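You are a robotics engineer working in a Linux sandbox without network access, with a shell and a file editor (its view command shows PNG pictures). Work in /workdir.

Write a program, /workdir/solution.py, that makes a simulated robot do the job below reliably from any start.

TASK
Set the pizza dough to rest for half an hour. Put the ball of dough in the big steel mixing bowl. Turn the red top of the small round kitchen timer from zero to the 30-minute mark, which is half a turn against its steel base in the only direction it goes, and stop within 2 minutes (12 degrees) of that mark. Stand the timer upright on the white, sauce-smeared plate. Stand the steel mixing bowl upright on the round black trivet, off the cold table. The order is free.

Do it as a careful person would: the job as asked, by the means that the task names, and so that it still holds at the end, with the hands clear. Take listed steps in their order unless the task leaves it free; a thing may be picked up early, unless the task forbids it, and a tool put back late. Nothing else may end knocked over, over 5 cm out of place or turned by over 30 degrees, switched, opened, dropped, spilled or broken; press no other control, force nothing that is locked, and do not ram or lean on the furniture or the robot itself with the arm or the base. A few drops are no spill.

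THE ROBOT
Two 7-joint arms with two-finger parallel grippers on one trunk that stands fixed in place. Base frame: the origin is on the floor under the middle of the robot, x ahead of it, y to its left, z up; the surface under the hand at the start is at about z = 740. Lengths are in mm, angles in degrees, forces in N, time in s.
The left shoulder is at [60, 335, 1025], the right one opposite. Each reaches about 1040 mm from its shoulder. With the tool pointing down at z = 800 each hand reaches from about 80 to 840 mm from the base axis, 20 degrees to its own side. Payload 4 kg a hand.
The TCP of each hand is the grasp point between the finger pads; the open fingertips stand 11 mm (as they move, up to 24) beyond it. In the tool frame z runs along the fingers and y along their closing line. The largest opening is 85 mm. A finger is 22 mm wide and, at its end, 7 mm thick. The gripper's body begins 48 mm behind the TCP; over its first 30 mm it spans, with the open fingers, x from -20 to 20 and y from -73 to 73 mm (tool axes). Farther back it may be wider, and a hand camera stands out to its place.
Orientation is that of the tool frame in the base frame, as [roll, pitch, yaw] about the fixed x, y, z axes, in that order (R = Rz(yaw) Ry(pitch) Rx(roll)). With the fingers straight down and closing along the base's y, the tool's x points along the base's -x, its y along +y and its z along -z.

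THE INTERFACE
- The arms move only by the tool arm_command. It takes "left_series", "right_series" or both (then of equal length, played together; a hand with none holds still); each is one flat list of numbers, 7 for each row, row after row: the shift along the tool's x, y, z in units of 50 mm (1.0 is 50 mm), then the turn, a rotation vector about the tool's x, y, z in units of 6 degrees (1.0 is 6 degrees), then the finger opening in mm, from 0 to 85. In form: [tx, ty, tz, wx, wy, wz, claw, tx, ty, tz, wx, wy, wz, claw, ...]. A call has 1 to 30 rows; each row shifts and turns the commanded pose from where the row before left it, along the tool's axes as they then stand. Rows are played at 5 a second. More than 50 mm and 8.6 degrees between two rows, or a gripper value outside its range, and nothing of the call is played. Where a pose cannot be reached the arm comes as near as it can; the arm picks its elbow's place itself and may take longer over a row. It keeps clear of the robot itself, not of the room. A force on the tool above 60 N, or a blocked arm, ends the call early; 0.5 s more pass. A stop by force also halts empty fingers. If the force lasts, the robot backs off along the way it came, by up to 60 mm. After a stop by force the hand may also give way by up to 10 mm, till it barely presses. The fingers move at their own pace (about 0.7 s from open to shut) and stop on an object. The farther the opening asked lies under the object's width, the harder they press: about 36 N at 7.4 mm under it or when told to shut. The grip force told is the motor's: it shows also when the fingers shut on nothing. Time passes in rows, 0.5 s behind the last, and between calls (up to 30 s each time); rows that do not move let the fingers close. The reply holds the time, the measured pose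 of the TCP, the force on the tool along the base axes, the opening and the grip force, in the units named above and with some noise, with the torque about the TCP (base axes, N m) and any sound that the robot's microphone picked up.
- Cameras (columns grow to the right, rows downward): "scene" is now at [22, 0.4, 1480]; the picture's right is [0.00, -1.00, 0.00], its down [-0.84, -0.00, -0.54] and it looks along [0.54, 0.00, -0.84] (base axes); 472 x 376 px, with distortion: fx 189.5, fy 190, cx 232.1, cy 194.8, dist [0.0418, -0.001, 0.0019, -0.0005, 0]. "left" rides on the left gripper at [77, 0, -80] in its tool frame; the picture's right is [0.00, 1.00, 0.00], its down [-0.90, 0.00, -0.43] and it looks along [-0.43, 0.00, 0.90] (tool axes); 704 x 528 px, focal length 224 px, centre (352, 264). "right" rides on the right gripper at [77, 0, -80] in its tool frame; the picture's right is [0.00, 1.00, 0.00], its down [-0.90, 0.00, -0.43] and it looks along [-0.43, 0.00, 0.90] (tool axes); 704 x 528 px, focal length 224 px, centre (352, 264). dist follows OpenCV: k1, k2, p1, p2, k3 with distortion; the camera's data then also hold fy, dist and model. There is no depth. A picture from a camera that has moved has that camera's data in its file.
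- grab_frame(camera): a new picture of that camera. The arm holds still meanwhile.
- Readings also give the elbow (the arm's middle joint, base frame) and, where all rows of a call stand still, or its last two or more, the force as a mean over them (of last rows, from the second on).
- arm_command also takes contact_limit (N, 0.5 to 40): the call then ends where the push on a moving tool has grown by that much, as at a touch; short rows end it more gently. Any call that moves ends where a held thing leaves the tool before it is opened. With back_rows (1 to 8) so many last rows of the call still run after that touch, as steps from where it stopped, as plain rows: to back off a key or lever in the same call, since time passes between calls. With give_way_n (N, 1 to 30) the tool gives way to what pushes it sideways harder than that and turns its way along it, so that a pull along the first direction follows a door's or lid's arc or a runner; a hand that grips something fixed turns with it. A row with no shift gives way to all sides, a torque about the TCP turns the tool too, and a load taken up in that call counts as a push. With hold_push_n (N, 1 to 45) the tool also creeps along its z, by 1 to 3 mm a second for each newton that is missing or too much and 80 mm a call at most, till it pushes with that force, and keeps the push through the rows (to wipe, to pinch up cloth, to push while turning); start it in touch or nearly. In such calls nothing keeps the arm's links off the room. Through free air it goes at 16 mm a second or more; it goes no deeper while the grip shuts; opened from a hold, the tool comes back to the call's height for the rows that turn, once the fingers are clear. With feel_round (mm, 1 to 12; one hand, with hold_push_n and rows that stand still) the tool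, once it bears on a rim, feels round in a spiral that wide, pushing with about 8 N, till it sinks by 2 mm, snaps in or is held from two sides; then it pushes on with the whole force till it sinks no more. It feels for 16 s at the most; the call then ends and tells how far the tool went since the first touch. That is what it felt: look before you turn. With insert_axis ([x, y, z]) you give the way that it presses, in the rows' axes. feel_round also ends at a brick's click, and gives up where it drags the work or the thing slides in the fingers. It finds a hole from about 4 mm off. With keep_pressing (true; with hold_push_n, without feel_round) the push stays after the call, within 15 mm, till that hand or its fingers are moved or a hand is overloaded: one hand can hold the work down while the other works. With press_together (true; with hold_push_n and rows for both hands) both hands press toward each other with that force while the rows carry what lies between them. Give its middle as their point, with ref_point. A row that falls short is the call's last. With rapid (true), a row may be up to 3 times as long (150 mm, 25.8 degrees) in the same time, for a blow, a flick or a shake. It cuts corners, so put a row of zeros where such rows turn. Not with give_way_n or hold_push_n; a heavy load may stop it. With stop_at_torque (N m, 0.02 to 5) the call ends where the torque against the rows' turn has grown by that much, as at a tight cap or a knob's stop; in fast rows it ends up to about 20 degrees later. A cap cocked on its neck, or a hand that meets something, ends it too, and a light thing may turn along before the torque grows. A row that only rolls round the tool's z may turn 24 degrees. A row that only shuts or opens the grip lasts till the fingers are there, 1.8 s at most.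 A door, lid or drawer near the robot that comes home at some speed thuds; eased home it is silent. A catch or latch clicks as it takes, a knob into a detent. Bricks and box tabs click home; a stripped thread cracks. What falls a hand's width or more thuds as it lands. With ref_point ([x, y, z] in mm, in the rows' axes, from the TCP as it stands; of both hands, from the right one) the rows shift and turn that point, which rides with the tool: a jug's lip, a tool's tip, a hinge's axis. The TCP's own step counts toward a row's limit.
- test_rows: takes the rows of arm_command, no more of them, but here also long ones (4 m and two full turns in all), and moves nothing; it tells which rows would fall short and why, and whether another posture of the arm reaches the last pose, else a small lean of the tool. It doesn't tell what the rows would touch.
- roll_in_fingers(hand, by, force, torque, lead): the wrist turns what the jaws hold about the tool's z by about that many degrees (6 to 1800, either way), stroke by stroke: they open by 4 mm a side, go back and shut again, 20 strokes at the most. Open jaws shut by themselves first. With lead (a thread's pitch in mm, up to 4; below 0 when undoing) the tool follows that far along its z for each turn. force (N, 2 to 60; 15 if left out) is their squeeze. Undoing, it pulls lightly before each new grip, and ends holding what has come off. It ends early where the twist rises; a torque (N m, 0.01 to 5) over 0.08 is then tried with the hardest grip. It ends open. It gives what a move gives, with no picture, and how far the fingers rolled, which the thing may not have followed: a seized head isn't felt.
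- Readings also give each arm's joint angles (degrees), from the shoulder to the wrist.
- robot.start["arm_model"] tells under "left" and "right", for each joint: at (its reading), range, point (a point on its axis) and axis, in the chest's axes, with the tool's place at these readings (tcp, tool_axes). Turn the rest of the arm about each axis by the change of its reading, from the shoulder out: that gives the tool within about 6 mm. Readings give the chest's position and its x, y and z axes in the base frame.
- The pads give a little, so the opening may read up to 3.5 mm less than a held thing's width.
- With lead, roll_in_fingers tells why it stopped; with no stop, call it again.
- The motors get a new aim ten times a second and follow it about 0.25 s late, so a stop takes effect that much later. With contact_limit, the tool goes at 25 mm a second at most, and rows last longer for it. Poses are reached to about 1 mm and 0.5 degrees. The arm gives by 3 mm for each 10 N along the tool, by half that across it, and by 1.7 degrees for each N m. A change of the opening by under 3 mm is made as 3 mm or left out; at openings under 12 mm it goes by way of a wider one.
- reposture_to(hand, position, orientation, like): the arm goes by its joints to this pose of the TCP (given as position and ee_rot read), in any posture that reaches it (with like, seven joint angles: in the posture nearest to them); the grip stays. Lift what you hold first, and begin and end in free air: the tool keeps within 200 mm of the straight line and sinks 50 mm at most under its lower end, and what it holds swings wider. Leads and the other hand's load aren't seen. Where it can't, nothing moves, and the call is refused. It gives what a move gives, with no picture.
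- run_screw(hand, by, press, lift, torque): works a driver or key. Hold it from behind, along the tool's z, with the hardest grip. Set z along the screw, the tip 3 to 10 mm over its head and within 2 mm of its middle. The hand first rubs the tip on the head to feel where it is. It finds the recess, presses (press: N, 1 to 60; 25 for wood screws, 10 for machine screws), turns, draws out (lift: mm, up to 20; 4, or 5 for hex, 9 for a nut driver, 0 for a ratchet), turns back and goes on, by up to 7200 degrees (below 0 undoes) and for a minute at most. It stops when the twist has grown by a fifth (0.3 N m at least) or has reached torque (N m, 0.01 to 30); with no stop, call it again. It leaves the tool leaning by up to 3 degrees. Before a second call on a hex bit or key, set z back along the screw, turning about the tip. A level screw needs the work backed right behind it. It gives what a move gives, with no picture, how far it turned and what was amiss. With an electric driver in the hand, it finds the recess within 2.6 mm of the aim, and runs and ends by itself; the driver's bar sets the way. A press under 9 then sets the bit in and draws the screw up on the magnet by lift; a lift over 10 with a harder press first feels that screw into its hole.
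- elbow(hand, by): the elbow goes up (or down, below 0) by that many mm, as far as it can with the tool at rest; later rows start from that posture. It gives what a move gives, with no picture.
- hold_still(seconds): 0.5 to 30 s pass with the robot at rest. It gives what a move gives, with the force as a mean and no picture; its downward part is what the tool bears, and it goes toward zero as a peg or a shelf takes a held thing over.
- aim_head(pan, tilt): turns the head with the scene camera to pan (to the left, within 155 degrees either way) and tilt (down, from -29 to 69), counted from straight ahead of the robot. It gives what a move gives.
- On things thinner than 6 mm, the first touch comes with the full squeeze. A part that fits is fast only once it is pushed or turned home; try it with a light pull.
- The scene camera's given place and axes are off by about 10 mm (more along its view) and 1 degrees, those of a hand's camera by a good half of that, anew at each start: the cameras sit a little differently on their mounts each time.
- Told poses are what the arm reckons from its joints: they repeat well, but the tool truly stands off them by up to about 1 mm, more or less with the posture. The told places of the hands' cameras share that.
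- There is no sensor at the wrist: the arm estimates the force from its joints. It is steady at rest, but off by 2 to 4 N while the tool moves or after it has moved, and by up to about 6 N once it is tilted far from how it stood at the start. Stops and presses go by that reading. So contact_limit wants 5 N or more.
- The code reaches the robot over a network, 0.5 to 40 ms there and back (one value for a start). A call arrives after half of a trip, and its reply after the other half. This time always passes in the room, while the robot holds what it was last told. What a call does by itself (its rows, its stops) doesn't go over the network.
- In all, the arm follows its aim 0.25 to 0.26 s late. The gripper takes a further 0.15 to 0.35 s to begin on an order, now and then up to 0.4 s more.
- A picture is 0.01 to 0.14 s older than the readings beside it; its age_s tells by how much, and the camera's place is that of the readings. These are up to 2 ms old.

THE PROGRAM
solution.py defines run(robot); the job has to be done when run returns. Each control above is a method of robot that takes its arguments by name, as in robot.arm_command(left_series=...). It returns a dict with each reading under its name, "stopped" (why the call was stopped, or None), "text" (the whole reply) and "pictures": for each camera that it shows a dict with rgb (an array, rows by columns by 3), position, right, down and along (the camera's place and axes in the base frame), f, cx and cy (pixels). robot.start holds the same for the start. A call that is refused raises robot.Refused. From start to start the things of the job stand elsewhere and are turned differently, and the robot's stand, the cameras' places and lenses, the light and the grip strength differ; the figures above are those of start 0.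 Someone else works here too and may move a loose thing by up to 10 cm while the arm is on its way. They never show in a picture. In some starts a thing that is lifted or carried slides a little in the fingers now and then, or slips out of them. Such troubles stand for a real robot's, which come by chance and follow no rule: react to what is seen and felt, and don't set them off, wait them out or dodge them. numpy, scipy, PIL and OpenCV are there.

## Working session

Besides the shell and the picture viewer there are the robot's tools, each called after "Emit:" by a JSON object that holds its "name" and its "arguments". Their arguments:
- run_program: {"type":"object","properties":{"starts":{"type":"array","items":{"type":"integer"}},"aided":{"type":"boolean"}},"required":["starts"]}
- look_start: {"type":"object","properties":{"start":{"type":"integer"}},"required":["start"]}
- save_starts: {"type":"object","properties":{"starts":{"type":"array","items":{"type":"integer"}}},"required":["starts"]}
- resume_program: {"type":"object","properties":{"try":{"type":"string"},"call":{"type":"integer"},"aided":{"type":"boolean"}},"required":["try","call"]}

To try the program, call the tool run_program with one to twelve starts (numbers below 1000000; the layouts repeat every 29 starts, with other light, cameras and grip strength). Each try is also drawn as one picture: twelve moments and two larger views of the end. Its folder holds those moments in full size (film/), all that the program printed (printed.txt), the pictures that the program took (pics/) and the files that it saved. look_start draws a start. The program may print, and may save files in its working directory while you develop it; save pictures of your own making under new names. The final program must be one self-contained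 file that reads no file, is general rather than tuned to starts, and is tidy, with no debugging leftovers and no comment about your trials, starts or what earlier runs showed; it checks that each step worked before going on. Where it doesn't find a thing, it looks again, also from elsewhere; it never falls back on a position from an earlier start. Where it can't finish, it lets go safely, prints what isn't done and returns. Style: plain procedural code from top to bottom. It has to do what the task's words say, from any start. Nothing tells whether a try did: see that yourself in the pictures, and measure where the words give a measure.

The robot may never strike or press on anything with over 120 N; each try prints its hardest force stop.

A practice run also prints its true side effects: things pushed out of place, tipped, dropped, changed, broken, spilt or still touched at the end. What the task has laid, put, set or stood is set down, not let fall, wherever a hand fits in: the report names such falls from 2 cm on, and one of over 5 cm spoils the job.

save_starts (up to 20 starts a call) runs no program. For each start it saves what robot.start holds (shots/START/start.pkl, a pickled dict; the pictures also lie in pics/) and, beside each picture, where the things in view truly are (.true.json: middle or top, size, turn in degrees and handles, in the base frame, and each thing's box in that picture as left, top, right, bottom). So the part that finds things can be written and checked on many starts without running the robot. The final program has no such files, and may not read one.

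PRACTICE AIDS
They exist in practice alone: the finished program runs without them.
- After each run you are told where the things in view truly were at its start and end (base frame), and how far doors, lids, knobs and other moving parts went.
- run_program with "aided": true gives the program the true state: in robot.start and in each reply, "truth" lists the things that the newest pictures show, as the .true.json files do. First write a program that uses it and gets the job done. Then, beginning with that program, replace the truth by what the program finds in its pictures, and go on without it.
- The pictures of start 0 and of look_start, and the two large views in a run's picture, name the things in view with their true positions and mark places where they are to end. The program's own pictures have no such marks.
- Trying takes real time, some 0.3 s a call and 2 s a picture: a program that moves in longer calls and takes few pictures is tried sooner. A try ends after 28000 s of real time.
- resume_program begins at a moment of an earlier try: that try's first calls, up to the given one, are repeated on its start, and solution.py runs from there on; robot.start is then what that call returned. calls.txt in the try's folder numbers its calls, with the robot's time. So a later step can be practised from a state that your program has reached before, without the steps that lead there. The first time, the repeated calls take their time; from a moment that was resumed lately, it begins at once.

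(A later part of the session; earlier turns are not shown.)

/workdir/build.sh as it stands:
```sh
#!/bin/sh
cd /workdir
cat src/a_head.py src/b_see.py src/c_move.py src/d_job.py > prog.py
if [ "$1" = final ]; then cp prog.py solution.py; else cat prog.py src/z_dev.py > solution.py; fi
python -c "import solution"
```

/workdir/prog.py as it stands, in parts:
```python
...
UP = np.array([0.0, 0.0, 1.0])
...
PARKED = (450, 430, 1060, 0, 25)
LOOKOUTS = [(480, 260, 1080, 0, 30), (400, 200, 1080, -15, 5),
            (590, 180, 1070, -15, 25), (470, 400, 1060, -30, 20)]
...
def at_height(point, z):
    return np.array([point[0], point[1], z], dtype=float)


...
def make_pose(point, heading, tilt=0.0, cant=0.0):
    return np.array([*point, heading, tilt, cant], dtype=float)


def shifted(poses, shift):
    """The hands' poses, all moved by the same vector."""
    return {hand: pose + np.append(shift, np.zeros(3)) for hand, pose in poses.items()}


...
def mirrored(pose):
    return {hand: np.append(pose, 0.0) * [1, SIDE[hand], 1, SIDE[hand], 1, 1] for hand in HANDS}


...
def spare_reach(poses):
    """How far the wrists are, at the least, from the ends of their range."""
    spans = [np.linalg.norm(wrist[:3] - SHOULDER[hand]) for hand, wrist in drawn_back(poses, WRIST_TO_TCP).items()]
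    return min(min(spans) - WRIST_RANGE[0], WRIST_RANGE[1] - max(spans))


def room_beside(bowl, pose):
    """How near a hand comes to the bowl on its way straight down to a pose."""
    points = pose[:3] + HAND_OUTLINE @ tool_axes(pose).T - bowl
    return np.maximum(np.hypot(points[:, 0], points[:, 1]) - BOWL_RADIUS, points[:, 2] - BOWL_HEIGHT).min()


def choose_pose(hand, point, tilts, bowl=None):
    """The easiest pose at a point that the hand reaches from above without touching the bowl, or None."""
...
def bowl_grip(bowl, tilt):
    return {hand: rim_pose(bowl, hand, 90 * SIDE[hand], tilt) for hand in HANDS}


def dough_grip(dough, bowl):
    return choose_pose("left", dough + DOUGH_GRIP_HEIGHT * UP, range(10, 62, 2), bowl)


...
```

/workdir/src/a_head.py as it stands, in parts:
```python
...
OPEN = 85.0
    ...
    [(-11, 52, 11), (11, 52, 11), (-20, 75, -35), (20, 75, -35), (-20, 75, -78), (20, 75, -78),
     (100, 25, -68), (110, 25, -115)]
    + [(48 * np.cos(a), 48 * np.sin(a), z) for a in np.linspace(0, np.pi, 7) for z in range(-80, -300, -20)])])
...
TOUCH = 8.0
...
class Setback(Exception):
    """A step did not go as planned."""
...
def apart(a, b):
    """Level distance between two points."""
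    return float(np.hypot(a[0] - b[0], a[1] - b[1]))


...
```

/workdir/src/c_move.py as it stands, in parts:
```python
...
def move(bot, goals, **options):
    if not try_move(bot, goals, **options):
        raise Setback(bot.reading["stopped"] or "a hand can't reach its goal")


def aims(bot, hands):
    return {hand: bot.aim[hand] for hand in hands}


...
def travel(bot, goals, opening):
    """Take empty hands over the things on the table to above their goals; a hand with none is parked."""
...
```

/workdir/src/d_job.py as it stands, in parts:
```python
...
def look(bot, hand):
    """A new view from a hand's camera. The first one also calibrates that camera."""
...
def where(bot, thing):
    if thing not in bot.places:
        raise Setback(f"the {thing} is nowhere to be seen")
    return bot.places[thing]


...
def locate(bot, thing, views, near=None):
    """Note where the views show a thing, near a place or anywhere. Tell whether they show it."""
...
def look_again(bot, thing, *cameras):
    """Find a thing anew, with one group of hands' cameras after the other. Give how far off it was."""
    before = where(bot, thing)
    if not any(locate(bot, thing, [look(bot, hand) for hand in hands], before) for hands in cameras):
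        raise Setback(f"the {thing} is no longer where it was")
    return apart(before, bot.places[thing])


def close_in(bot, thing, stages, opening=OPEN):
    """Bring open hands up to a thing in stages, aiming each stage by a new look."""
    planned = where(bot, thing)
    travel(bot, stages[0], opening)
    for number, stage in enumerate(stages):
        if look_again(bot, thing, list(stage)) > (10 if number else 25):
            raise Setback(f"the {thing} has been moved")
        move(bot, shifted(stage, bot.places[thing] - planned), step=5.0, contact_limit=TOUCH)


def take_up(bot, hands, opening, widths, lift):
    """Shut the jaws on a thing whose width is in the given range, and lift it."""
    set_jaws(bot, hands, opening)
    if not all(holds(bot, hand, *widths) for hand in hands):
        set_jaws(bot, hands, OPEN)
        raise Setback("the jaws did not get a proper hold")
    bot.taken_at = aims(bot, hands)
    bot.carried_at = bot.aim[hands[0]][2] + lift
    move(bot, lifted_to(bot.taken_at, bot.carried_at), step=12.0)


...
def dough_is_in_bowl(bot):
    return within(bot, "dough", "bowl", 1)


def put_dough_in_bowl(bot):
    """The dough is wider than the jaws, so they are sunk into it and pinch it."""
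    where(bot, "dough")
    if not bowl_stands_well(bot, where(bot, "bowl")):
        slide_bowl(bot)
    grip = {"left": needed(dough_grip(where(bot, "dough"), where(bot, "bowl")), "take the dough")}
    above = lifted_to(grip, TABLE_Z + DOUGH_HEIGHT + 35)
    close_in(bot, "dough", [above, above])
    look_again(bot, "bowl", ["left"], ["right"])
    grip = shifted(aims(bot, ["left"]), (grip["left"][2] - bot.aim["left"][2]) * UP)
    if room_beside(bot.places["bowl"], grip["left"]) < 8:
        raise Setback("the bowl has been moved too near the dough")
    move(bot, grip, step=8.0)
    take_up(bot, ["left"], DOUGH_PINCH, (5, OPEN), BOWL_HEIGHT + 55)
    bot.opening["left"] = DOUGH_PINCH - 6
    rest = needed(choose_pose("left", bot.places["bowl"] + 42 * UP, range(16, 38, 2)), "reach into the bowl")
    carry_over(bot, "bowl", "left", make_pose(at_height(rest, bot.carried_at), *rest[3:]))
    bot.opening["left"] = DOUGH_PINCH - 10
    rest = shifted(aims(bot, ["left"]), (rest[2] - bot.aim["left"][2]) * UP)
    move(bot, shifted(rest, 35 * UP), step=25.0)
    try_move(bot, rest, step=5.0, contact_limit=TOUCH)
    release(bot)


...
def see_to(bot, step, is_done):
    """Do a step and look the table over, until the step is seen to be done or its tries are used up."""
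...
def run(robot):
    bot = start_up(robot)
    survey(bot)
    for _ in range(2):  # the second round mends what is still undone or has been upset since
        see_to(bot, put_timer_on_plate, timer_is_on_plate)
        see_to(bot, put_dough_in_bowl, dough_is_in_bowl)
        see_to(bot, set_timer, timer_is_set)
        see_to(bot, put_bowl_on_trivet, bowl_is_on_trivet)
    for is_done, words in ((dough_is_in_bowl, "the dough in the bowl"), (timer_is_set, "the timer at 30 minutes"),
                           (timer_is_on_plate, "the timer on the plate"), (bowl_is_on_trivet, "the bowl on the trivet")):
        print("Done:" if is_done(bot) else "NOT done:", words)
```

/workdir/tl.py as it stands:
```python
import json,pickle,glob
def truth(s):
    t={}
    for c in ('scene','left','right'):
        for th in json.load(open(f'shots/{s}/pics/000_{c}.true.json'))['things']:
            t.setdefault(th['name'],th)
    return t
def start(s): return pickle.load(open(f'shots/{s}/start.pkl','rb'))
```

```bash
cd /workdir && cat > v5.py <<'E'
from prog import *
import tl,time
np.set_printoptions(precision=0, suppress=True, linewidth=220)
N={'bowl':'steel mixing bowl','plate':'side plate','trivet':'trivet','dough':'dough ball','timer':'kitchen timer'}
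print('park',spare_reach(mirrored(PARKED)),[spare_reach(mirrored(l)) for l in LOOKOUTS])
for s in range(29):
    T=tl.truth(s); c={k:at_height(T[n]['centre'],740) for k,n in N.items()}
    t0=time.time()
    g=choose_pose('right',c['timer']+45*UP,range(0,42,2),c['bowl']); t1=time.time()-t0
    r=choose_pose('right',c['plate']+51*UP,[g[4]],c['bowl'])
    d=dough_grip(c['dough'],c['bowl'])
    b=choose_pose('left',c['bowl']+42*UP,range(16,38,2))
    print(s,'timer',g[3:5],r[3:5],'dough',None if d is None else (d[3:5],round(room_beside(c['bowl'],d)),round(spare_reach({'left':d})),round(spare_reach(shifted({'left':d},180*UP)))),'in',b[3:5],'bowl',[(round(spare_reach(bowl_grip(c['bowl']+42*UP,t))),round(spare_reach(bowl_grip(c['trivet']+42*UP,t)))) for t in (40,50)],'wind',round(spare_reach({'right':make_pose(at_height(c['plate'],930),0)})),round(t1,2))
E
python v5.py
```

```text
park 129.4374605227747 [np.float64(134.8311032269758), np.float64(207.27835840787083), np.float64(191.38005073431782), np.float64(180.7860134074835)]
0 timer [42.  0.] [-9.  0.] dough (array([-27.,  30.]), 97, 27, 5) in [-5. 16.] bowl [(129, 57), (129, 85)] wind 217 0.04
1 timer [28.  0.] [-0.  0.] dough (array([-24.,  26.]), 74, 29, 5) in [-5. 16.] bowl [(133, 69), (122, 100)] wind 179 0.04
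2 timer [38.  0.] [10.  0.] dough (array([-24.,  26.]), 79, 29, 5) in [-4. 16.] bowl [(99, 97), (121, 126)] wind 212 0.04
3 timer [30.  0.] [5. 0.] dough (array([-22.,  36.]), 51, 29, 12) in [-5. 16.] bowl [(97, 53), (120, 84)] wind 183 0.04
4 timer [28.  0.] [10.  0.] dough (array([-27.,  30.]), 100, 27, 5) in [-5. 16.] bowl [(86, 41), (109, 70)] wind 192 0.04
5 timer [31.  0.] [-4.  0.] dough (array([-28.,  22.]), 79, 32, 6) in [-8. 16.] bowl [(129, 112), (147, 137)] wind 148 0.05
6 timer [29.  0.] [5. 0.] dough (array([-15.,  40.]), 62, 22, 8) in [-9. 16.] bowl [(131, 29), (153, 57)] wind 173 0.04
7 timer [47.  0.] [16.  0.] dough (array([-24.,  26.]), 55, 29, 5) in [-5. 16.] bowl [(74, 109), (98, 139)] wind 213 0.04
8 timer [19.  0.] [13.  0.] dough (array([-28.,  22.]), 46, 32, 6) in [-13.  16.] bowl [(133, 112), (87, 137)] wind 164 0.04
9 timer [38.  0.] [10.  0.] dough (array([-17.,  32.]), 45, 33, 13) in [-10.  16.] bowl [(125, 71), (152, 98)] wind 213 0.04
10 timer [33.  0.] [5. 0.] dough (array([ 6., 32.]), 35, 31, 10) in [-9. 16.] bowl [(117, 97), (142, 126)] wind 212 0.04
11 timer [40.  0.] [11.  0.] dough (array([ 6., 32.]), 34, 31, 10) in [-9. 16.] bowl [(118, 97), (143, 126)] wind 215 0.04
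12 timer [50.  6.] [33.  6.] dough (array([-19.,  32.]), 51, 30, 9) in [-2. 16.] bowl [(51, 74), (73, 107)] wind 24 0.04
13 timer [27.  2.] [11.  2.] dough (array([-24.,  26.]), 61, 29, 5) in [-5. 16.] bowl [(72, 84), (96, 115)] wind 191 0.04
14 timer [31.  4.] [11.  4.] dough (array([-21.,  22.]), 37, 28, 2) in [-6. 16.] bowl [(124, 120), (137, 151)] wind 207 0.04
15 timer [8. 0.] [15.  0.] dough (array([-21.,  24.]), 58, 38, 13) in [-3. 16.] bowl [(107, 77), (128, 110)] wind 192 0.04
16 timer [21.  0.] [1. 0.] dough (array([-24.,  26.]), 70, 29, 5) in [-5. 16.] bowl [(91, 97), (113, 126)] wind 206 0.04
17 timer [39.  0.] [10.  0.] dough (array([-25.,  18.]), 75, 34, 6) in [-6. 16.] bowl [(137, 126), (119, 156)] wind 157 0.04
18 timer [78. 40.] [ 4. 40.] dough (array([ 8., 42.]), 22, 18, 6) in [-10.  16.] bowl [(119, 53), (146, 84)] wind 162 0.04
19 timer [27.  0.] [4. 0.] dough (array([-25.,  40.]), 56, 26, 12) in [-7. 16.] bowl [(87, 29), (113, 57)] wind 160 0.04
20 timer [35.  0.] [-6.  0.] dough (array([-27.,  30.]), 93, 27, 5) in [-5. 16.] bowl [(115, 71), (138, 98)] wind 190 0.04
21 timer [34.  0.] [-0.  0.] dough (array([-28.,  22.]), 119, 32, 6) in [-5. 16.] bowl [(128, 112), (81, 137)] wind 197 0.04
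22 timer [11.  0.] [-3.  0.] dough (array([-24.,  26.]), 46, 29, 5) in [-7. 16.] bowl [(126, 97), (146, 126)] wind 212 0.04
23 timer [44.  0.] [4. 0.] dough (array([-25.,  18.]), 36, 34, 6) in [-9. 16.] bowl [(157, 139), (116, 168)] wind 181 0.04
24 timer [75.  0.] [9. 0.] dough (array([35., 48.]), 19, 22, 16) in [-11.  16.] bowl [(132, 139), (159, 168)] wind 178 0.04
25 timer [33.  0.] [14.  0.] dough (array([-24.,  26.]), 112, 29, 5) in [-0. 16.] bowl [(100, 97), (118, 126)] wind 216 0.04
26 timer [37.  0.] [11.  0.] dough (array([-25.,  40.]), 99, 26, 12) in [-4. 16.] bowl [(44, 69), (68, 96)] wind 152 0.04
27 timer [47.  0.] [-4.  0.] dough (array([-25.,  18.]), 72, 34, 6) in [-6. 16.] bowl [(139, 139), (117, 168)] wind 177 0.04
28 timer [34.  0.] [16.  0.] dough (array([-24.,  26.]), 119, 29, 5) in [ 0. 16.] bowl [(5, 90), (27, 121)] wind 184 0.04
```

Emit:
{"name": "run_program", "arguments": {"starts": [1,10], "aided": true}}

```text
start 1: the program ran to its end; ended at 304 s after 236 calls; force stops 0; side effects: none; picture: runs/010_start1/film.png
truly, at the start (base frame, mm): dough ball middle [820.0, 0.0, 765.0]; steel mixing bowl middle [681.0, 279.0, 802.0], turned 67.0 degrees; dial middle [607.0, -45.0, 788.0], turned to 0.0 degrees (shut 0.0, open 355.0); kitchen timer middle [607.0, -45.0, 757.0], turned 24.0 degrees; side plate middle [561.0, -339.0, 750.0], turned 90.0 degrees; trivet middle [842.0, -161.0, 749.0], turned 6.0 degrees
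truly, at the end (base frame, mm): dough ball middle [820.0, 0.0, 765.0]; steel mixing bowl middle [838.0, -161.0, 820.0], turned 70.0 degrees; dial middle [565.0, -341.0, 794.0], turned to 172.2 degrees (shut 0.0, open 355.0); kitchen timer middle [565.0, -341.0, 763.0], turned -9.0 degrees; side plate middle [561.0, -339.0, 750.0], turned 90.0 degrees; trivet middle [842.0, -161.0, 749.0], turned 6.0 degrees; kitchen scale tare button middle [704.0, -425.0, 759.0], slid to -0.0 (shut 0.0, open 2.0); kitchen scale middle [790.0, -370.0, 749.0], turned -90.0 degrees
truly, parts that move: dial turns from 0 (shut) to 355 (open) degrees: 0 at the start, 0 to 183.6 on the way, 172.2 at the end; kitchen scale tare button slides from 0 (shut) to 2 (open) mm: -0 at the start, -0 to -0 on the way, -0 at the end

start 10: the program ran to its end; ended at 270 s after 208 calls; force stops 0; side effects: none; picture: runs/010_start10/film.png
truly, at the start (base frame, mm): dough ball middle [820.0, 0.0, 765.0]; steel mixing bowl middle [742.0, 232.0, 802.0], turned -107.0 degrees; dial middle [532.0, -33.0, 788.0], turned to 0.0 degrees (shut 0.0, open 355.0); kitchen timer middle [532.0, -33.0, 757.0], turned 38.0 degrees; side plate middle [512.0, -293.0, 750.0], turned 116.0 degrees; trivet middle [800.0, -180.0, 749.0], turned -90.0 degrees
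truly, at the end (base frame, mm): dough ball middle [820.0, 0.0, 765.0]; steel mixing bowl middle [809.0, -188.0, 820.0], turned -105.0 degrees; dial middle [517.0, -293.0, 794.0], turned to 171.8 degrees (shut 0.0, open 355.0); kitchen timer middle [517.0, -293.0, 763.0], turned 9.0 degrees; side plate middle [512.0, -293.0, 750.0], turned 116.0 degrees; trivet middle [800.0, -180.0, 749.0], turned -90.0 degrees; kitchen scale tare button middle [704.0, -425.0, 759.0], slid to -0.0 (shut 0.0, open 2.0); kitchen scale middle [790.0, -370.0, 749.0], turned -90.0 degrees
truly, parts that move: dial turns from 0 (shut) to 355 (open) degrees: 0 at the start, 0 to 183.8 on the way, 171.8 at the end; kitchen scale tare button slides from 0 (shut) to 2 (open) mm: -0 at the start, -0 to -0 on the way, -0 at the end
```

```bash
cd /workdir; grep -v '^ *$' runs/010_start1/printed.txt | cut -c1-210 | head -95; grep -h "Setback\|Done\|NOT\|END" runs/010_*/printed.txt
```

```text
#1 t7.6 start_up L [ 450.   429.9 1059.5] F[ 0.9 -0.5  1.1] gap 85.2/0.0
#2 t14.3 start_up R [ 450.2 -430.1 1059.8] F[-0.9  1.6 -0.8] gap 85.2/0.0
#3 t16.6 survey L [ 479.8  260.6 1081. ] F[-0.1 -1.1  1. ] gap 85.2/0.0 R [ 480.2 -260.6 1079.8] F[-0.5 -3.9 -1.1] gap 85.2/0.0
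     bowl #4l 0.71 [683. 279. 740.] err [2. 0.] 
     bowl #5r 0.37 [683. 277. 740.] err [ 2. -2.] LOW
     plate #4l 0.69 [ 563. -339.  740.] err [2. 0.] 
     plate #5r 0.71 [ 561. -341.  740.] err [ 0. -2.] 
     trivet #4l 0.72 [ 848. -166.  740.] err [ 6. -5.] 
     trivet #5r 0.68 [ 846. -162.  740.] err [ 4. -1.] 
     dough_share_in_bowl -> 0.024390243902439025 
     dough #4l 0.79 [824.  -4. 740.] err [ 4. -4.] 
     dough #5r 0.93 [820.  -4. 740.] err [ 0. -4.] 
     timer #4l 0.88 [608.7 -45.2 740. ] err [ 1.7 -0.2] 
     timer #4l 0.00 None  LOW
     timer #5r 0.88 [608.  -45.8 740. ] err [ 1.  -0.8] 
     timer #5r 0.00 None  LOW
#6 t20.4 travel<close_in<put_timer_on_plate L [ 449.8  430.1 1060.3] F[ 2.1 -0.5 -1.1] gap 85.2/0.1
#7 t22.6 travel<close_in<put_timer_on_plate R [609.8 -46.8 930.1] F[ 0.  -0.3  0.3] gap 85.2/0.2
     timer #8r 0.90 [607.4 -44.8 740. ] err [0.4 0.2] 
#9 t27.3 close_in<put_timer_on_plate R [609.6 -45.5 850. ] F[ 0.3 -1.7  0.8] gap 85.2/0.0
     timer #10r 0.88 [607.1 -45.  740. ] err [0.1 0. ] 
#11 t30.7 close_in<put_timer_on_plate R [609.9 -45.6 785.4] F[ 0.9 -1.4  1.2] gap 85.2/0.0
     timer #12r 0.75 [606.7 -44.5 740. ] err [-0.3  0.5] 
#13 t31.5 close_in<put_timer_on_plate R [608.8 -44.4 785.6] F[ 2.7 -1.8  1.2] gap 85.2/0.0
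     lift_needed -> 38.0 
#14 t33.3 set_jaws<take_up<put_timer_on_plate R [608.8 -44.7 786.1] F[ 1.7 -0.2  0.9] gap 61.6/42.0
#15 t35.4 take_up<put_timer_on_plate R [609.1 -45.2 823.2] F[ 1.1 -0.1 -2.9] gap 61.6/42.6
#16 t38.3 carry_over<put_timer_on_plate R [ 561.9 -341.4  823.6] F[ 0.4 -0.7 -1.5] gap 61.6/42.3
     plate #17r 0.43 [ 562. -336.  740.] err [1. 3.] 
#18 t41.2 lower<put_timer_on_plate R [ 562.6 -341.5  792.2] F[1.8 0.4 1.5] gap 61.6/42.6 stopped in row 11 (right hand): the force on the tool changed by as much as was asked; the commanded pose now lies on the
     lower -> 1.2000000000000455 
#19 t42.3 set_jaws<release<put_timer_on_plate R [ 562.6 -341.5  792.2] F[1.5 0.2 1.4] gap 85.2/0.2
#20 t44.1 rise<release<put_timer_on_plate R [ 561.9 -340.4  930.6] F[-1.1 -3.  -2.2] gap 85.2/0.2
#21 t46.4 survey L [ 478.9  261.4 1080.5] F[ 3.   0.4 -1. ] gap 85.2/0.1 R [ 480.9 -261.2 1079.7] F[-0.1 -0.9 -1. ] gap 85.2/0.1
     bowl #22l 0.71 [683. 279. 740.] err [2. 0.] 
     bowl #22l 0.30 [ 721. -239.  758.] err [  40. -518.] LOW
     bowl #23r 0.37 [683. 275. 740.] err [ 2. -4.] LOW
     bowl #23r 0.21 [ 741. -281.  758.] err [  60. -560.] LOW
     plate #22l 0.69 [ 563. -339.  740.] err [2. 0.] 
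     plate #23r 0.70 [ 561. -341.  740.] err [ 0. -2.] 
     trivet #22l 0.71 [ 848. -166.  740.] err [ 6. -5.] 
     trivet #23r 0.68 [ 846. -160.  740.] err [4. 1.] 
     dough_share_in_bowl -> 0.007733491969066032 
     dough #22l 0.77 [824.  -4. 740.] err [ 4. -4.] 
     dough #23r 0.92 [820.  -4. 740.] err [ 0. -4.] 
     timer #22l 0.39 [ 562.3 -350.4  740. ] err [ 1.3 -9.4] 
     timer #22l 0.33 [ 561.1 -341.4  746. ] err [ 0.1 -0.4] LOW
     timer #23r 0.88 [ 562.3 -343.5  740. ] err [ 1.3 -2.5] 
     timer #23r 0.92 [ 561.4 -342.   746. ] err [ 0.4 -1. ] 
#24 t49.9 travel<close_in<put_dough_in_bowl R [ 451.4 -430.  1060. ] F[-0.5 -0.6  0.2] gap 85.2/0.0
#25 t53.1 travel<close_in<put_dough_in_bowl L [818.   -3.  928.7] F[ 1.3  0.9 -1.6] gap 85.2/0.0
     dough #26l 0.65 [822.  -2. 740.] err [ 2. -2.] 
#27 t58.4 close_in<put_dough_in_bowl L [818.5  -2.8 829.9] F[ 1.7  0.2 -0.5] gap 85.2/0.2
     dough #28l 0.76 [820.  -2. 740.] err [ 0. -2.] 
#29 t60.0 close_in<put_dough_in_bowl L [817.1  -2.7 829. ] F[-0.3 -1.8 -2.3] gap 85.2/0.0
     bowl #30l 0.02 [812. 188. 740.] err [131. -91.] LOW
     bowl #31r 0.02 [624. 150. 740.] err [ -57. -129.] LOW
Setback in put_dough_in_bowl: the bowl is no longer where it was
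#32 t62.2 rise<let_go L [818.1  -2.  928.1] F[-0.7 -0.5 -1.2] gap 85.2/0.2
#33 t63.0 set_jaws<let_go L [818.   -2.1 927.8] F[-0.6 -0.6 -1.2] gap 85.2/0.1 R [ 451.1 -430.  1060.3] F[ 0.9 -2.   1.3] gap 85.2/0.1
#34 t66.7 survey L [ 480.5  259.  1080.9] F[ 1.6 -3.2  0. ] gap 85.2/0.1 R [ 481.2 -260.6 1080.3] F[ 0.2 -1.  -0.8] gap 85.2/0.0
     bowl #35l 0.71 [683. 279. 740.] err [2. 0.] 
     bowl #35l 0.31 [ 727. -223.  758.] err [  46. -502.] LOW
     bowl #36r 0.37 [683. 275. 740.] err [ 2. -4.] LOW
     bowl #36r 0.21 [ 933. -259.  758.] err [ 252. -538.] LOW
     plate #35l 0.70 [ 563. -339.  740.] err [2. 0.] 
     plate #36r 0.70 [ 561. -341.  740.] err [ 0. -2.] 
     trivet #35l 0.71 [ 848. -166.  740.] err [ 6. -5.] 
     trivet #36r 0.72 [ 846. -162.  740.] err [ 4. -1.] 
     dough_share_in_bowl -> 0.021415823914336704 
     dough #35l 0.78 [824.  -4. 740.] err [ 4. -4.] 
     dough #36r 0.93 [820.  -4. 740.] err [ 0. -4.] 
     timer #35l 0.40 [ 562.6 -349.8  740. ] err [ 1.6 -8.8] 
     timer #35l 0.37 [ 561.5 -340.8  746. ] err [0.5 0.2] 
     timer #36r 0.88 [ 562.1 -343.4  740. ] err [ 1.1 -2.4] 
     timer #36r 0.92 [ 561.4 -342.1  746. ] err [ 0.4 -1.1] 
#37 t70.1 travel<close_in<put_dough_in_bowl R [ 450.7 -429.2 1060.3] F[ 0.3  0.7 -0.5] gap 85.2/0.1
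#38 t74.0 travel<close_in<put_dough_in_bowl L [819.5  -3.5 930.8] F[ 1.4 -1.3 -2.2] gap 85.2/0.2
     dough #39l 0.78 [822.  -2. 740.] err [ 2. -2.] 
#40 t79.4 close_in<put_dough_in_bowl L [820.4  -2.9 831.1] F[ 0.9 -0.3 -0.2] gap 85.2/0.0
     dough #41l 0.75 [820.  -2. 740.] err [ 0. -2.] 
#42 t80.2 close_in<put_dough_in_bowl L [818.7  -2.7 830.9] F[ 1.  -0.5 -0.5] gap 85.2/0.2
     bowl #43l 0.02 [756. 148. 740.] err [  75. -131.] LOW
     bowl #44r 0.08 [628. 148. 740.] err [ -53. -131.] LOW
Setback in put_dough_in_bowl: the bowl is no longer where it was
#45 t81.8 rise<let_go L [818.1  -3.3 928. ] F[ 1.4 -1.1 -1. ] gap 85.2/0.0
#46 t82.6 set_jaws<let_go L [818.4  -2.9 928.5] F[ 0.6 -0.8 -0.6] gap 85.2/0.1 R [ 451.  -429.3 1060.3] F[ 0.4 -3.9  0.8] gap 85.2/0.0
#47 t86.3 survey L [ 480.7  260.3 1079.2] F[ 1.6 -1.6 -1.2] gap 85.2/0.1 R [ 480.9 -260.7 1080.3] F[ 0.8 -1.4 -1.9] gap 85.2/0.1
     bowl #48l 0.71 [683. 279. 740.] err [2. 0.] 
     bowl #48l 0.31 [ 733. -229.  758.] err [  52. -508.] LOW
     bowl #49r 0.38 [683. 275. 740.] err [ 2. -4.] LOW
     bowl #49r 0.22 [ 935. -259.  758.] err [ 254. -538.] LOW
     plate #48l 0.69 [ 563. -339.  740.] err [2. 0.] 
     plate #49r 0.69 [ 561. -341.  740.] err [ 0. -2.] 
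     trivet #48l 0.72 [ 848. -166.  740.] err [ 6. -5.] 
Setback in put_dough_in_bowl: the bowl is no longer where it was
Setback in put_dough_in_bowl: the bowl is no longer where it was
Setback in put_dough_in_bowl: the bowl is no longer where it was
Setback in put_dough_in_bowl: the bowl is no longer where it was
Setback in put_dough_in_bowl: the dough is nowhere to be seen
Setback in put_dough_in_bowl: the dough is nowhere to be seen
Setback in put_dough_in_bowl: the dough is nowhere to be seen
Setback in put_dough_in_bowl: the dough is nowhere to be seen
NOT done: the dough in the bowl
Done: the timer at 30 minutes
Done: the timer on the plate
Done: the bowl on the trivet
END clock 304.0 calls 236 cpu 19.4
Setback in put_dough_in_bowl: the bowl is no longer where it was
Setback in put_dough_in_bowl: the bowl is no longer where it was
Setback in put_dough_in_bowl: the bowl is no longer where it was
Setback in put_dough_in_bowl: the bowl is no longer where it was
Setback in put_dough_in_bowl: the dough is nowhere to be seen
Setback in put_dough_in_bowl: the dough is nowhere to be seen
Setback in put_dough_in_bowl: the dough is nowhere to be seen
Setback in put_dough_in_bowl: the dough is nowhere to be seen
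NOT done: the dough in the bowl
Done: the timer at 30 minutes
Done: the timer on the plate
Done: the bowl on the trivet
END clock 269.7 calls 208 cpu 19.1
```

```bash
cd /workdir && ls runs/010_start1/pics | grep png | tr '\n' ' ' | cut -c1-400; grep -v '^ *$' runs/010_start10/printed.txt | grep -n "put_bowl\|read_dial\|turn_cap" -A1 | grep -v "^--" | cut -c1-230 | head -90
```

```text
000_left.png 000_right.png 000_scene.png 006_left.png 007_right.png 011_right.png 014_right.png 016_right.png 023_right.png 029_left.png 030_right.png 034_left.png 037_left.png 039_left.png 040_right.png 045_left.png 046_right.png 050_left.png 053_left.png 055_left.png 056_right.png 061_left.png 062_right.png 066_left.png 068_left.png 071_left.png 072_right.png 077_left.png 078_right.png 082_left.
178:     read_dial -> 0.0 0.0
179:#96 t142.1 turn_cap<set_timer R [ 515.7 -291.9  805.3] F[-0.1  0.6 -0.9] gap 85.3/0.1
180:#97 t142.8 turn_cap<set_timer R [ 515.6 -291.5  804.9] F[-0.5  0.6 -0.8] gap 85.3/0.0
181:#98 t144.6 set_jaws<turn_cap<set_timer R [ 516.  -291.5  805. ] F[ 0.2 -0.6 -1.1] gap 61.9/36.4
182:#99 t146.1 turn_cap<set_timer R [ 516.1 -291.6  805.1] F[-7.8 -1.8 28.7] gap 61.9/37.1
183:#100 t151.4 turn_cap<set_timer R [ 516.3 -293.4  803.1] F[-9.3 -3.7 27.2] gap 61.9/36.8
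184:#101 t152.9 set_jaws<turn_cap<set_timer R [ 516.9 -293.7  803. ] F[-0.1  0.  -1.1] gap 85.3/0.1
185:#102 t154.6 rise<turn_cap<set_timer R [ 515.9 -292.2  914.7] F[ 1.2 -0.2 -1.6] gap 85.3/0.0
186:#103 t155.3 rise<turn_cap<set_timer R [ 515.7 -292.5  929.8] F[ 0.6 -0.8 -1.4] gap 85.3/0.1
187-#104 t156.8 travel<close_in<set_timer L [ 451.5  431.1 1058.5] F[0.5 0.9 1.8] gap 85.3/0.1
207:     read_dial -> 183.0 181.0
208-#124 t180.2 rise<survey R [ 517.8 -292.7  930.5] F[ 0.7 -0.4 -2.3] gap 85.3/0.0
226:#128 t190.2 travel<close_in<put_bowl_on_trivet L [704.8 370.4 928.9] F[2.5 2.1 1.6] gap 60.3/0.1 R [701.4  95.  928.4] F[-0.6 -1.  -1.4] gap 60.3/0.0
227-     bowl #129l 0.62 [742. 234. 740.] err [0. 2.] 
229:#131 t193.2 close_in<put_bowl_on_trivet L [705.7 372.6 894.4] F[1.6 0.5 1. ] gap 60.3/0.1 R [702.3  96.4 892.5] F[ 0.2 -0.8  0.2] gap 60.3/0.0
230-     bowl #132l 0.59 [741. 235. 740.] err [-1.  3.] 
232:#134 t196.2 close_in<put_bowl_on_trivet L [743.4 356.5 850.9] F[0.4 0.2 0.5] gap 60.3/0.0 R [739.8 115.6 849.3] F[ 0.3 -1.1 -0.4] gap 60.3/0.1
233:#135 t198.1 set_jaws<take_up<put_bowl_on_trivet L [742.2 354.5 850.2] F[-2.9 -1.   0. ] gap 17.7/37.2 R [740.6 112.3 849.2] F[4.  0.9 0.1] gap 23.7/33.8
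234:#136 t200.0 take_up<put_bowl_on_trivet L [741.9 355.7 929.2] F[-4.2 -0.5 -2.6] gap 17.7/36.6 R [741.6 112.6 927. ] F[ 4.   0.7 -0.9] gap 22.9/34.2
235:#137 t203.2 put_bowl_on_trivet L [773.4 126.5 928.7] F[-3.2  0.7 -1.2] gap 17.7/36.8 R [ 775.4 -116.1  928.3] F[ 7.1  0.5 -1.6] gap 21.6/34.5
236-     trivet #138r 0.67 [ 802. -178.  740.] err [2. 2.] 
237:#139 t204.3 put_bowl_on_trivet L [778.5  91.2 928.7] F[-3.2  1.1 -0.4] gap 17.7/37.4 R [ 781.3 -151.5  928.5] F[ 5.5  1.5 -1.6] gap 21.6/34.7
238-     trivet #140r 0.65 [ 802. -178.  740.] err [2. 2.] 
239:#141 t206.7 put_bowl_on_trivet L [800.1 -57.1 927.5] F[-1.9  2.5 -1.8] gap 17.2/37.3 R [ 805.  -300.4  928.4] F[ 4.5 -1.2 -0.7] gap 20.8/34.9
240:#142 t210.8 lower<put_bowl_on_trivet L [797.7 -58.3 866.9] F[-0.9  1.1  3.2] gap 16.9/37.0 R [ 804.6 -301.9  868.2] F[3.  0.9 0. ] gap 17.9/36.2 stopped in row 18 (left hand): the force on the tool changed by as much as was as
241-     lower -> -2.4499999999999886 
242:#143 t212.6 set_jaws<release<put_bowl_on_trivet L [798.5 -57.6 866.7] F[0.8 1.6 1.9] gap 60.1/0.1 R [ 804.4 -301.4  868.1] F[ 0.5 -0.3  0. ] gap 60.1/0.1
243:#144 t213.7 rise<release<put_bowl_on_trivet L [798.3 -57.2 929.6] F[0.3 0.9 0.8] gap 60.1/0.0 R [ 803.5 -302.6  930.4] F[ 0.2 -0.8 -1.7] gap 60.1/0.2
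244-#145 t216.7 survey L [ 480.   260.5 1079.1] F[ 0.4 -0.5  1.8] gap 84.8/0.1 R [ 480.  -260.8 1078.6] F[ 0.8 -0.7 -0.4] gap 84.8/0.2
```

View /workdir/runs/010_start10/film.png

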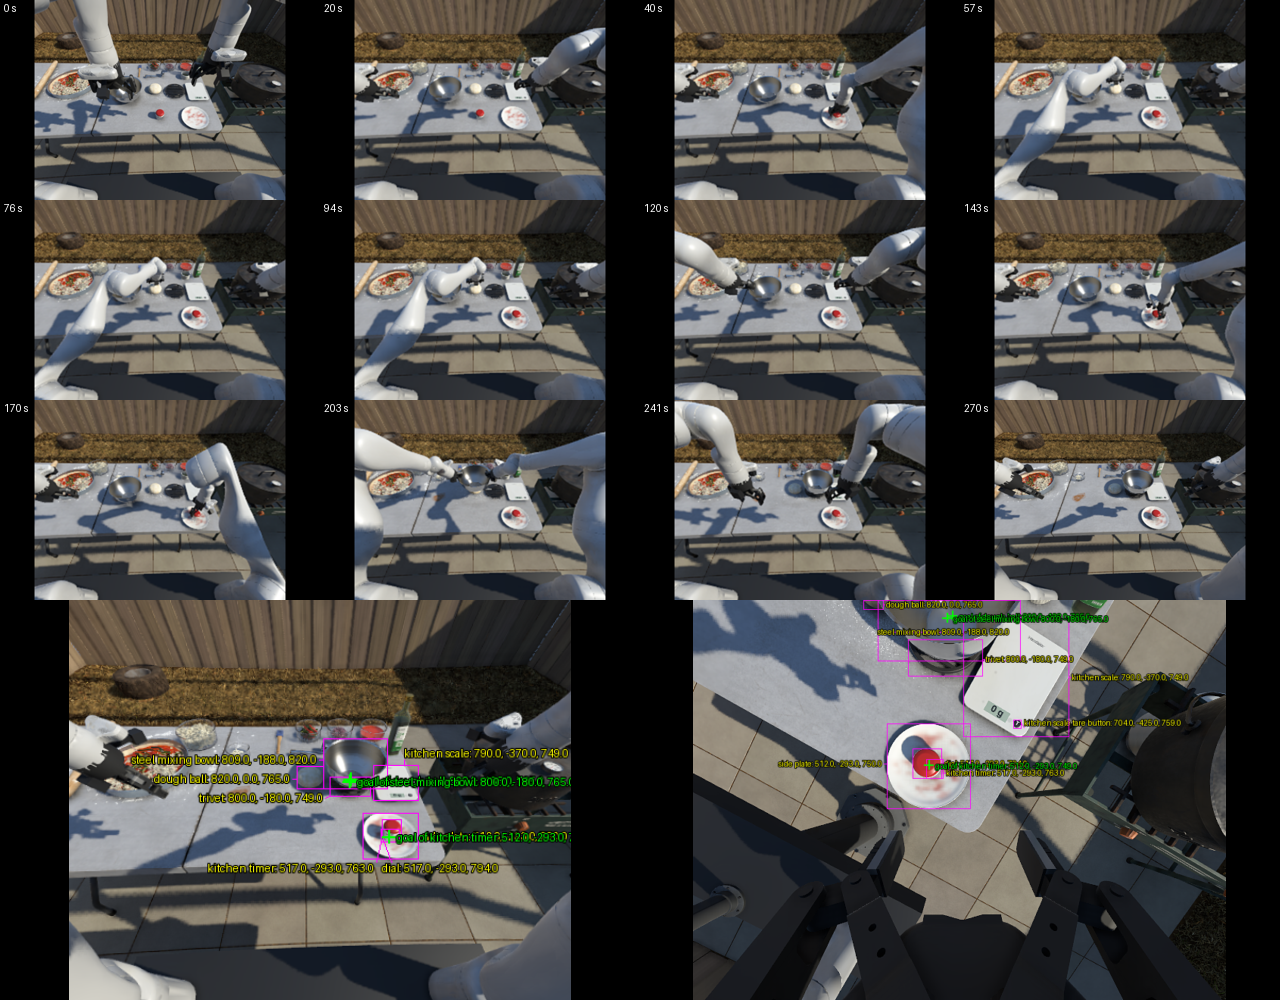

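```bash
cd /workdir && cat > rep.py <<'E'
def rep(f,a,b,n=1):
    f='/workdir/src/'+f; s=open(f).read()
    assert s.count(a)==n,(s.count(a),a)
    open(f,'w').write(s.replace(a,b))
def between(f,a,b,new):
    f='/workdir/src/'+f; s=open(f).read()
    i=s.index(a); j=s.index(b,i)
    open(f,'w').write(s[:i]+new+s[j:])
E
python - <<'E'
from rep import *
rep('a_head.py',"(100, 25, -68), (110, 25, -115)]","(92, 0, -70), (92, 50, -70), (102, 0, -105), (102, 50, -105)]")
between('d_job.py','def close_in','def take_up','''def close_in(bot, thing, stages, opening=OPEN):
    """Bring open hands up to a thing in stages, aiming each stage by a new look."""
    planned = where(bot, thing)
    travel(bot, stages[0], opening)
    for number, stage in enumerate(stages):
        before = bot.places[thing]
        views = [look(bot, hand) for hand in stage]
        if not locate(bot, thing, views, before) or apart(before, bot.places[thing]) > (10 if number else 25):
            raise Setback(f"the {thing} is no longer where it was")
        if number == 0 and thing != "bowl" and locate(bot, "bowl", views, where(bot, "bowl")):
            if min(room_beside(bot.places["bowl"], pose) for pose in stages[-1].values()) < 3:
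                raise Setback("the bowl has come into the way")
        move(bot, shifted(stage, bot.places[thing] - planned), step=5.0, contact_limit=TOUCH)


''')
rep('d_job.py','''    look_again(bot, "bowl", ["left"], ["right"])
    grip = shifted(aims(bot, ["left"]), (grip["left"][2] - bot.aim["left"][2]) * UP)
    if room_beside(bot.places["bowl"], grip["left"]) < 8:
        raise Setback("the bowl has been moved too near the dough")
    move(bot, grip, step=8.0)
''','''    move(bot, shifted(aims(bot, ["left"]), (grip["left"][2] - bot.aim["left"][2]) * UP), step=8.0)
''')
rep('d_job.py','''    for _ in range(2):  # the second round mends what is still undone or has been upset since
''','''    for last_round in (False, True):  # the second round mends what is still undone or has been upset since
''')
rep('d_job.py','''        see_to(bot, put_bowl_on_trivet, bowl_is_on_trivet)
''','''        if dough_is_in_bowl(bot) or last_round:
            see_to(bot, put_bowl_on_trivet, bowl_is_on_trivet)
''')
E
./build.sh
```

```text
(no output)
```

Emit:
{"name": "run_program", "arguments": {"starts": [1,19], "aided": true}}

```text
start 1: the program ran to its end; ended at 299 s after 195 calls; force stops 0; side effects: none; picture: runs/011_start1/film.png
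truly, at the start (base frame, mm): dough ball middle [820.0, 0.0, 765.0]; steel mixing bowl middle [681.0, 279.0, 802.0], turned 67.0 degrees; dial middle [607.0, -45.0, 788.0], turned to 0.0 degrees (shut 0.0, open 355.0); kitchen timer middle [607.0, -45.0, 757.0], turned 24.0 degrees; side plate middle [561.0, -339.0, 750.0], turned 90.0 degrees; trivet middle [842.0, -161.0, 749.0], turned 6.0 degrees
truly, at the end (base frame, mm): dough ball middle [845.0, 36.0, 764.0]; steel mixing bowl middle [845.0, -157.0, 820.0], turned 67.0 degrees; dial middle [564.0, -338.0, 794.0], turned to 171.3 degrees (shut 0.0, open 355.0); kitchen timer middle [564.0, -338.0, 763.0], turned -6.0 degrees; side plate middle [561.0, -339.0, 750.0], turned 90.0 degrees; trivet middle [842.0, -161.0, 749.0], turned 6.0 degrees; kitchen scale tare button middle [704.0, -425.0, 759.0], slid to -0.0 (shut 0.0, open 2.0); kitchen scale middle [790.0, -370.0, 749.0], turned -90.0 degrees
truly, parts that move: dial turns from 0 (shut) to 355 (open) degrees: 0 at the start, 0 to 184.8 on the way, 171.3 at the end; kitchen scale tare button slides from 0 (shut) to 2 (open) mm: -0 at the start, -0 to -0 on the way, -0 at the end

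start 19: the program ran to its end; ended at 385 s after 249 calls; force stops 0; side effects: none; picture: runs/011_start19/film.png
truly, at the start (base frame, mm): dough ball middle [870.0, -50.0, 765.0]; steel mixing bowl middle [772.0, 242.0, 802.0], turned -4.0 degrees; dial middle [658.0, -27.0, 788.0], turned to 0.0 degrees (shut 0.0, open 355.0); kitchen timer middle [658.0, -27.0, 757.0], turned 125.0 degrees; side plate middle [580.0, -299.0, 750.0], turned -165.0 degrees; trivet middle [850.0, -230.0, 749.0], turned -90.0 degrees
truly, at the end (base frame, mm): dough ball middle [856.0, -55.0, 764.0]; steel mixing bowl middle [850.0, -229.0, 820.0], turned -1.0 degrees; dial middle [591.0, -303.0, 794.0], turned to 169.4 degrees (shut 0.0, open 355.0); kitchen timer middle [591.0, -303.0, 763.0], turned 88.0 degrees; side plate middle [580.0, -299.0, 750.0], turned -165.0 degrees; trivet middle [850.0, -230.0, 749.0], turned -90.0 degrees
truly, parts that move: dial turns from 0 (shut) to 355 (open) degrees: 0 at the start, 0 to 182.7 on the way, 169.4 at the end; kitchen scale tare button slides from 0 (shut) to 2 (open) mm: -0 at the start, -0 to -0 on the way, -0 at the end
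```

```bash
cd /workdir; for s in 1 19; do grep "put_dough\|Setback\|  dough #" runs/011_start$s/printed.txt | grep -v travel | cut -c1-190 | head -42; echo; done
```

```text
     dough #4l 0.78 [824.  -4. 740.] err [ 4. -4.] 
     dough #5r 0.93 [820.  -2. 740.] err [ 0. -2.] 
     dough #22l 0.77 [824.  -4. 740.] err [ 4. -4.] 
     dough #23r 0.93 [820.  -2. 740.] err [ 0. -2.] 
     dough #26l 0.66 [822.  -2. 740.] err [ 2. -2.] 
#27 t56.8 close_in<put_dough_in_bowl L [824.4   0.  830.1] F[ 1.5  0.3 -2.3] gap 85.2/0.1
     dough #28l 0.76 [820.  -2. 740.] err [ 0. -2.] 
#29 t57.6 close_in<put_dough_in_bowl L [822.2  -0.5 830.1] F[ 2.1 -1.1 -1.1] gap 85.2/0.1
#30 t60.3 put_dough_in_bowl L [828.1  -2.4 772.9] F[-1.7 -1.1 17.3] gap 85.6/1.2
#31 t62.8 set_jaws<take_up<put_dough_in_bowl L [828.5  -2.2 777.1] F[-2.9  1.9 20.9] gap 36.8/23.6
#32 t66.7 take_up<put_dough_in_bowl L [822.1  -1.4 929.4] F[ 1.1 -1.7 -7.5] gap 30.4/1.8
#33 t68.1 carry_over<put_dough_in_bowl L [787.6  71.  930. ] F[0.8 0.1 0. ] gap 24.4/0.1 stopped in row 4 (left hand): the held thing left the tool; the commanded pose is now the measured on
Setback in put_dough_in_bowl: stopped in row 4 (left hand): the held thing left the tool; the commanded pose is now the measured one
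     dough #36l 0.57 [832.  42. 740.] err [-13.   6.] 
     dough #37r 0.77 [834.  28. 740.] err [-11.  -8.] 
     dough #40l 0.61 [842.  32. 740.] err [-3. -4.] 
#41 t83.2 close_in<put_dough_in_bowl L [842.8  30.8 831.9] F[ 0.4 -0.4 -1.6] gap 85.2/0.1
     dough #42l 0.57 [856.  36. 740.] err [11.  0.] 
Setback in put_dough_in_bowl: the dough is no longer where it was
     dough #46l 0.56 [830.  42. 740.] err [-15.   6.] 
     dough #47r 0.80 [834.  30. 740.] err [-11.  -6.] 
     dough #50l 0.60 [842.  32. 740.] err [-3. -4.] 
#51 t99.2 close_in<put_dough_in_bowl L [842.8  32.1 831.3] F[0.1 0.  0. ] gap 85.2/0.0
     dough #52l 0.58 [856.  36. 740.] err [11.  0.] 
Setback in put_dough_in_bowl: the dough is no longer where it was
     dough #56l 0.48 [834.  38. 740.] err [-11.   2.] LOW
     dough #57r 0.79 [834.  28. 740.] err [-11.  -8.] 
     dough #60l 0.61 [842.  32. 740.] err [-3. -4.] 
#61 t116.1 close_in<put_dough_in_bowl L [842.6  31.  831.5] F[ 0.2 -1.   0.5] gap 85.2/0.1
     dough #62l 0.59 [856.  36. 740.] err [11.  0.] 
Setback in put_dough_in_bowl: the dough is no longer where it was
     dough #66l 0.57 [832.  40. 740.] err [-13.   4.] 
     dough #67r 0.81 [834.  28. 740.] err [-11.  -8.] 
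     dough #128l 0.55 [832.  42. 740.] err [-13.   6.] LOW
     dough #129r 0.73 [834.  28. 740.] err [-11.  -8.] 
     dough #132l 0.54 [842.  32. 740.] err [-3. -4.] LOW
Setback in put_dough_in_bowl: the dough is no longer where it was
     dough #135l 0.57 [834.  40. 740.] err [-11.   4.] 
     dough #136r 0.80 [834.  28. 740.] err [-11.  -8.] 
     dough #139l 0.60 [842.  32. 740.] err [-3. -4.] 
#140 t219.6 close_in<put_dough_in_bowl L [843.4  31.5 831.4] F[1.2 0.1 0.9] gap 85.2/0.1
     dough #141l 0.37 [858.  38. 740.] err [13.  2.] LOW

     dough #4l 0.74 [868. -50. 740.] err [-2.  0.] 
     dough #5r 0.94 [870. -54. 740.] err [ 0. -4.] 
     dough #23l 0.73 [868. -50. 740.] err [-2.  0.] 
     dough #24r 0.93 [872. -52. 740.] err [ 2. -2.] 
     dough #27l 0.98 [872. -52. 740.] err [ 2. -2.] 
#28 t56.0 close_in<put_dough_in_bowl L [874.6 -52.4 831.6] F[-1.2  3.4  1.4] gap 85.1/0.0
     dough #29l 0.73 [870. -52. 740.] err [ 0. -2.] 
#30 t56.8 close_in<put_dough_in_bowl L [872.7 -52.2 832.2] F[-2.3  4.4  1.7] gap 85.1/0.1
#31 t59.5 put_dough_in_bowl L [877.2 -54.5 773.9] F[-3.4  5.  16.6] gap 85.5/0.2
#32 t61.4 set_jaws<take_up<put_dough_in_bowl L [877.3 -54.7 776.6] F[-4.6  6.7 17.7] gap 51.2/18.7
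#33 t65.1 take_up<put_dough_in_bowl L [850.2 -43.  796.5] F[-0.7  3.3 -4.7] gap 31.7/5.7 stops so far: 1 stopped in row 16 (left hand): the arm was blocked; the commanded pose is now the mea
Setback in put_dough_in_bowl: stopped in row 16 (left hand): the arm was blocked; the commanded pose is now the measured one
     dough #42l 0.59 [834. -36. 740.] err [-15.  10.] 
     dough #43r 0.81 [844. -54. 740.] err [-5. -8.] 
     dough #46l 0.77 [846. -50. 740.] err [-3. -4.] 
#47 t92.9 close_in<put_dough_in_bowl L [847.  -50.1 832.2] F[-0.7  3.3  1.6] gap 84.8/0.0 stops so far: 2
     dough #48l 0.59 [848. -52. 740.] err [-1. -6.] 
#49 t93.7 close_in<put_dough_in_bowl L [848.4 -51.8 831.5] F[-2.1  3.5  0.9] gap 84.8/0.1 stops so far: 2
#50 t96.4 put_dough_in_bowl L [852.1 -53.  766.5] F[-3.5  4.5 13.4] gap 85.5/1.8 stops so far: 2
#51 t98.6 set_jaws<take_up<put_dough_in_bowl L [854.  -51.9 773.7] F[-5.   7.8 14.7] gap 42.2/19.6 stops so far: 2
#52 t102.6 take_up<put_dough_in_bowl L [830.  -45.1 815. ] F[-2.3  3.3 -3.5] gap 31.7/5.9 stops so far: 3 stopped in row 16 (left hand): the arm was blocked; the commanded pose is now the me
Setback in put_dough_in_bowl: stopped in row 16 (left hand): the arm was blocked; the commanded pose is now the measured one
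     dough #60l 0.53 [830. -44. 740.] err [-26.  11.] LOW
     dough #61r 0.73 [840. -62. 740.] err [-16.  -7.] 
     dough #64l 0.60 [848. -60. 740.] err [-8. -5.] 
#65 t133.0 close_in<put_dough_in_bowl L [848.2 -59.6 833.4] F[-2.1  3.9  1.1] gap 85.1/0.1 stops so far: 3
     dough #66l 0.48 [870. -58. 740.] err [14. -3.] LOW
Setback in put_dough_in_bowl: the dough is no longer where it was
     dough #70l 0.52 [834. -44. 740.] err [-22.  11.] LOW
     dough #71r 0.71 [840. -62. 740.] err [-16.  -7.] 
     dough #74l 0.63 [848. -60. 740.] err [-8. -5.] 
#75 t150.6 close_in<put_dough_in_bowl L [849.1 -60.3 835. ] F[-0.7  4.7  0.3] gap 85.1/0.1 stops so far: 3
     dough #76l 0.46 [872. -58. 740.] err [16. -3.] LOW
Setback in put_dough_in_bowl: the dough is no longer where it was
     dough #80l 0.52 [830. -42. 740.] err [-26.  13.] LOW
     dough #81r 0.74 [840. -62. 740.] err [-16.  -7.] 
     dough #188l 0.55 [ 882. -378.  740.] err [  26. -323.] 
     dough #189r 0.74 [840. -62. 740.] err [-16.  -7.] 
     dough #192l 0.62 [848. -60. 740.] err [-8. -5.] 
#193 t292.0 close_in<put_dough_in_bowl L [849.5 -59.7 834.6] F[-0.9  3.2  0.5] gap 85.1/0.1 stops so far: 3
     dough #194l 0.46 [872. -58. 740.] err [16. -3.] LOW
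Setback in put_dough_in_bowl: the dough is no longer where it was
```

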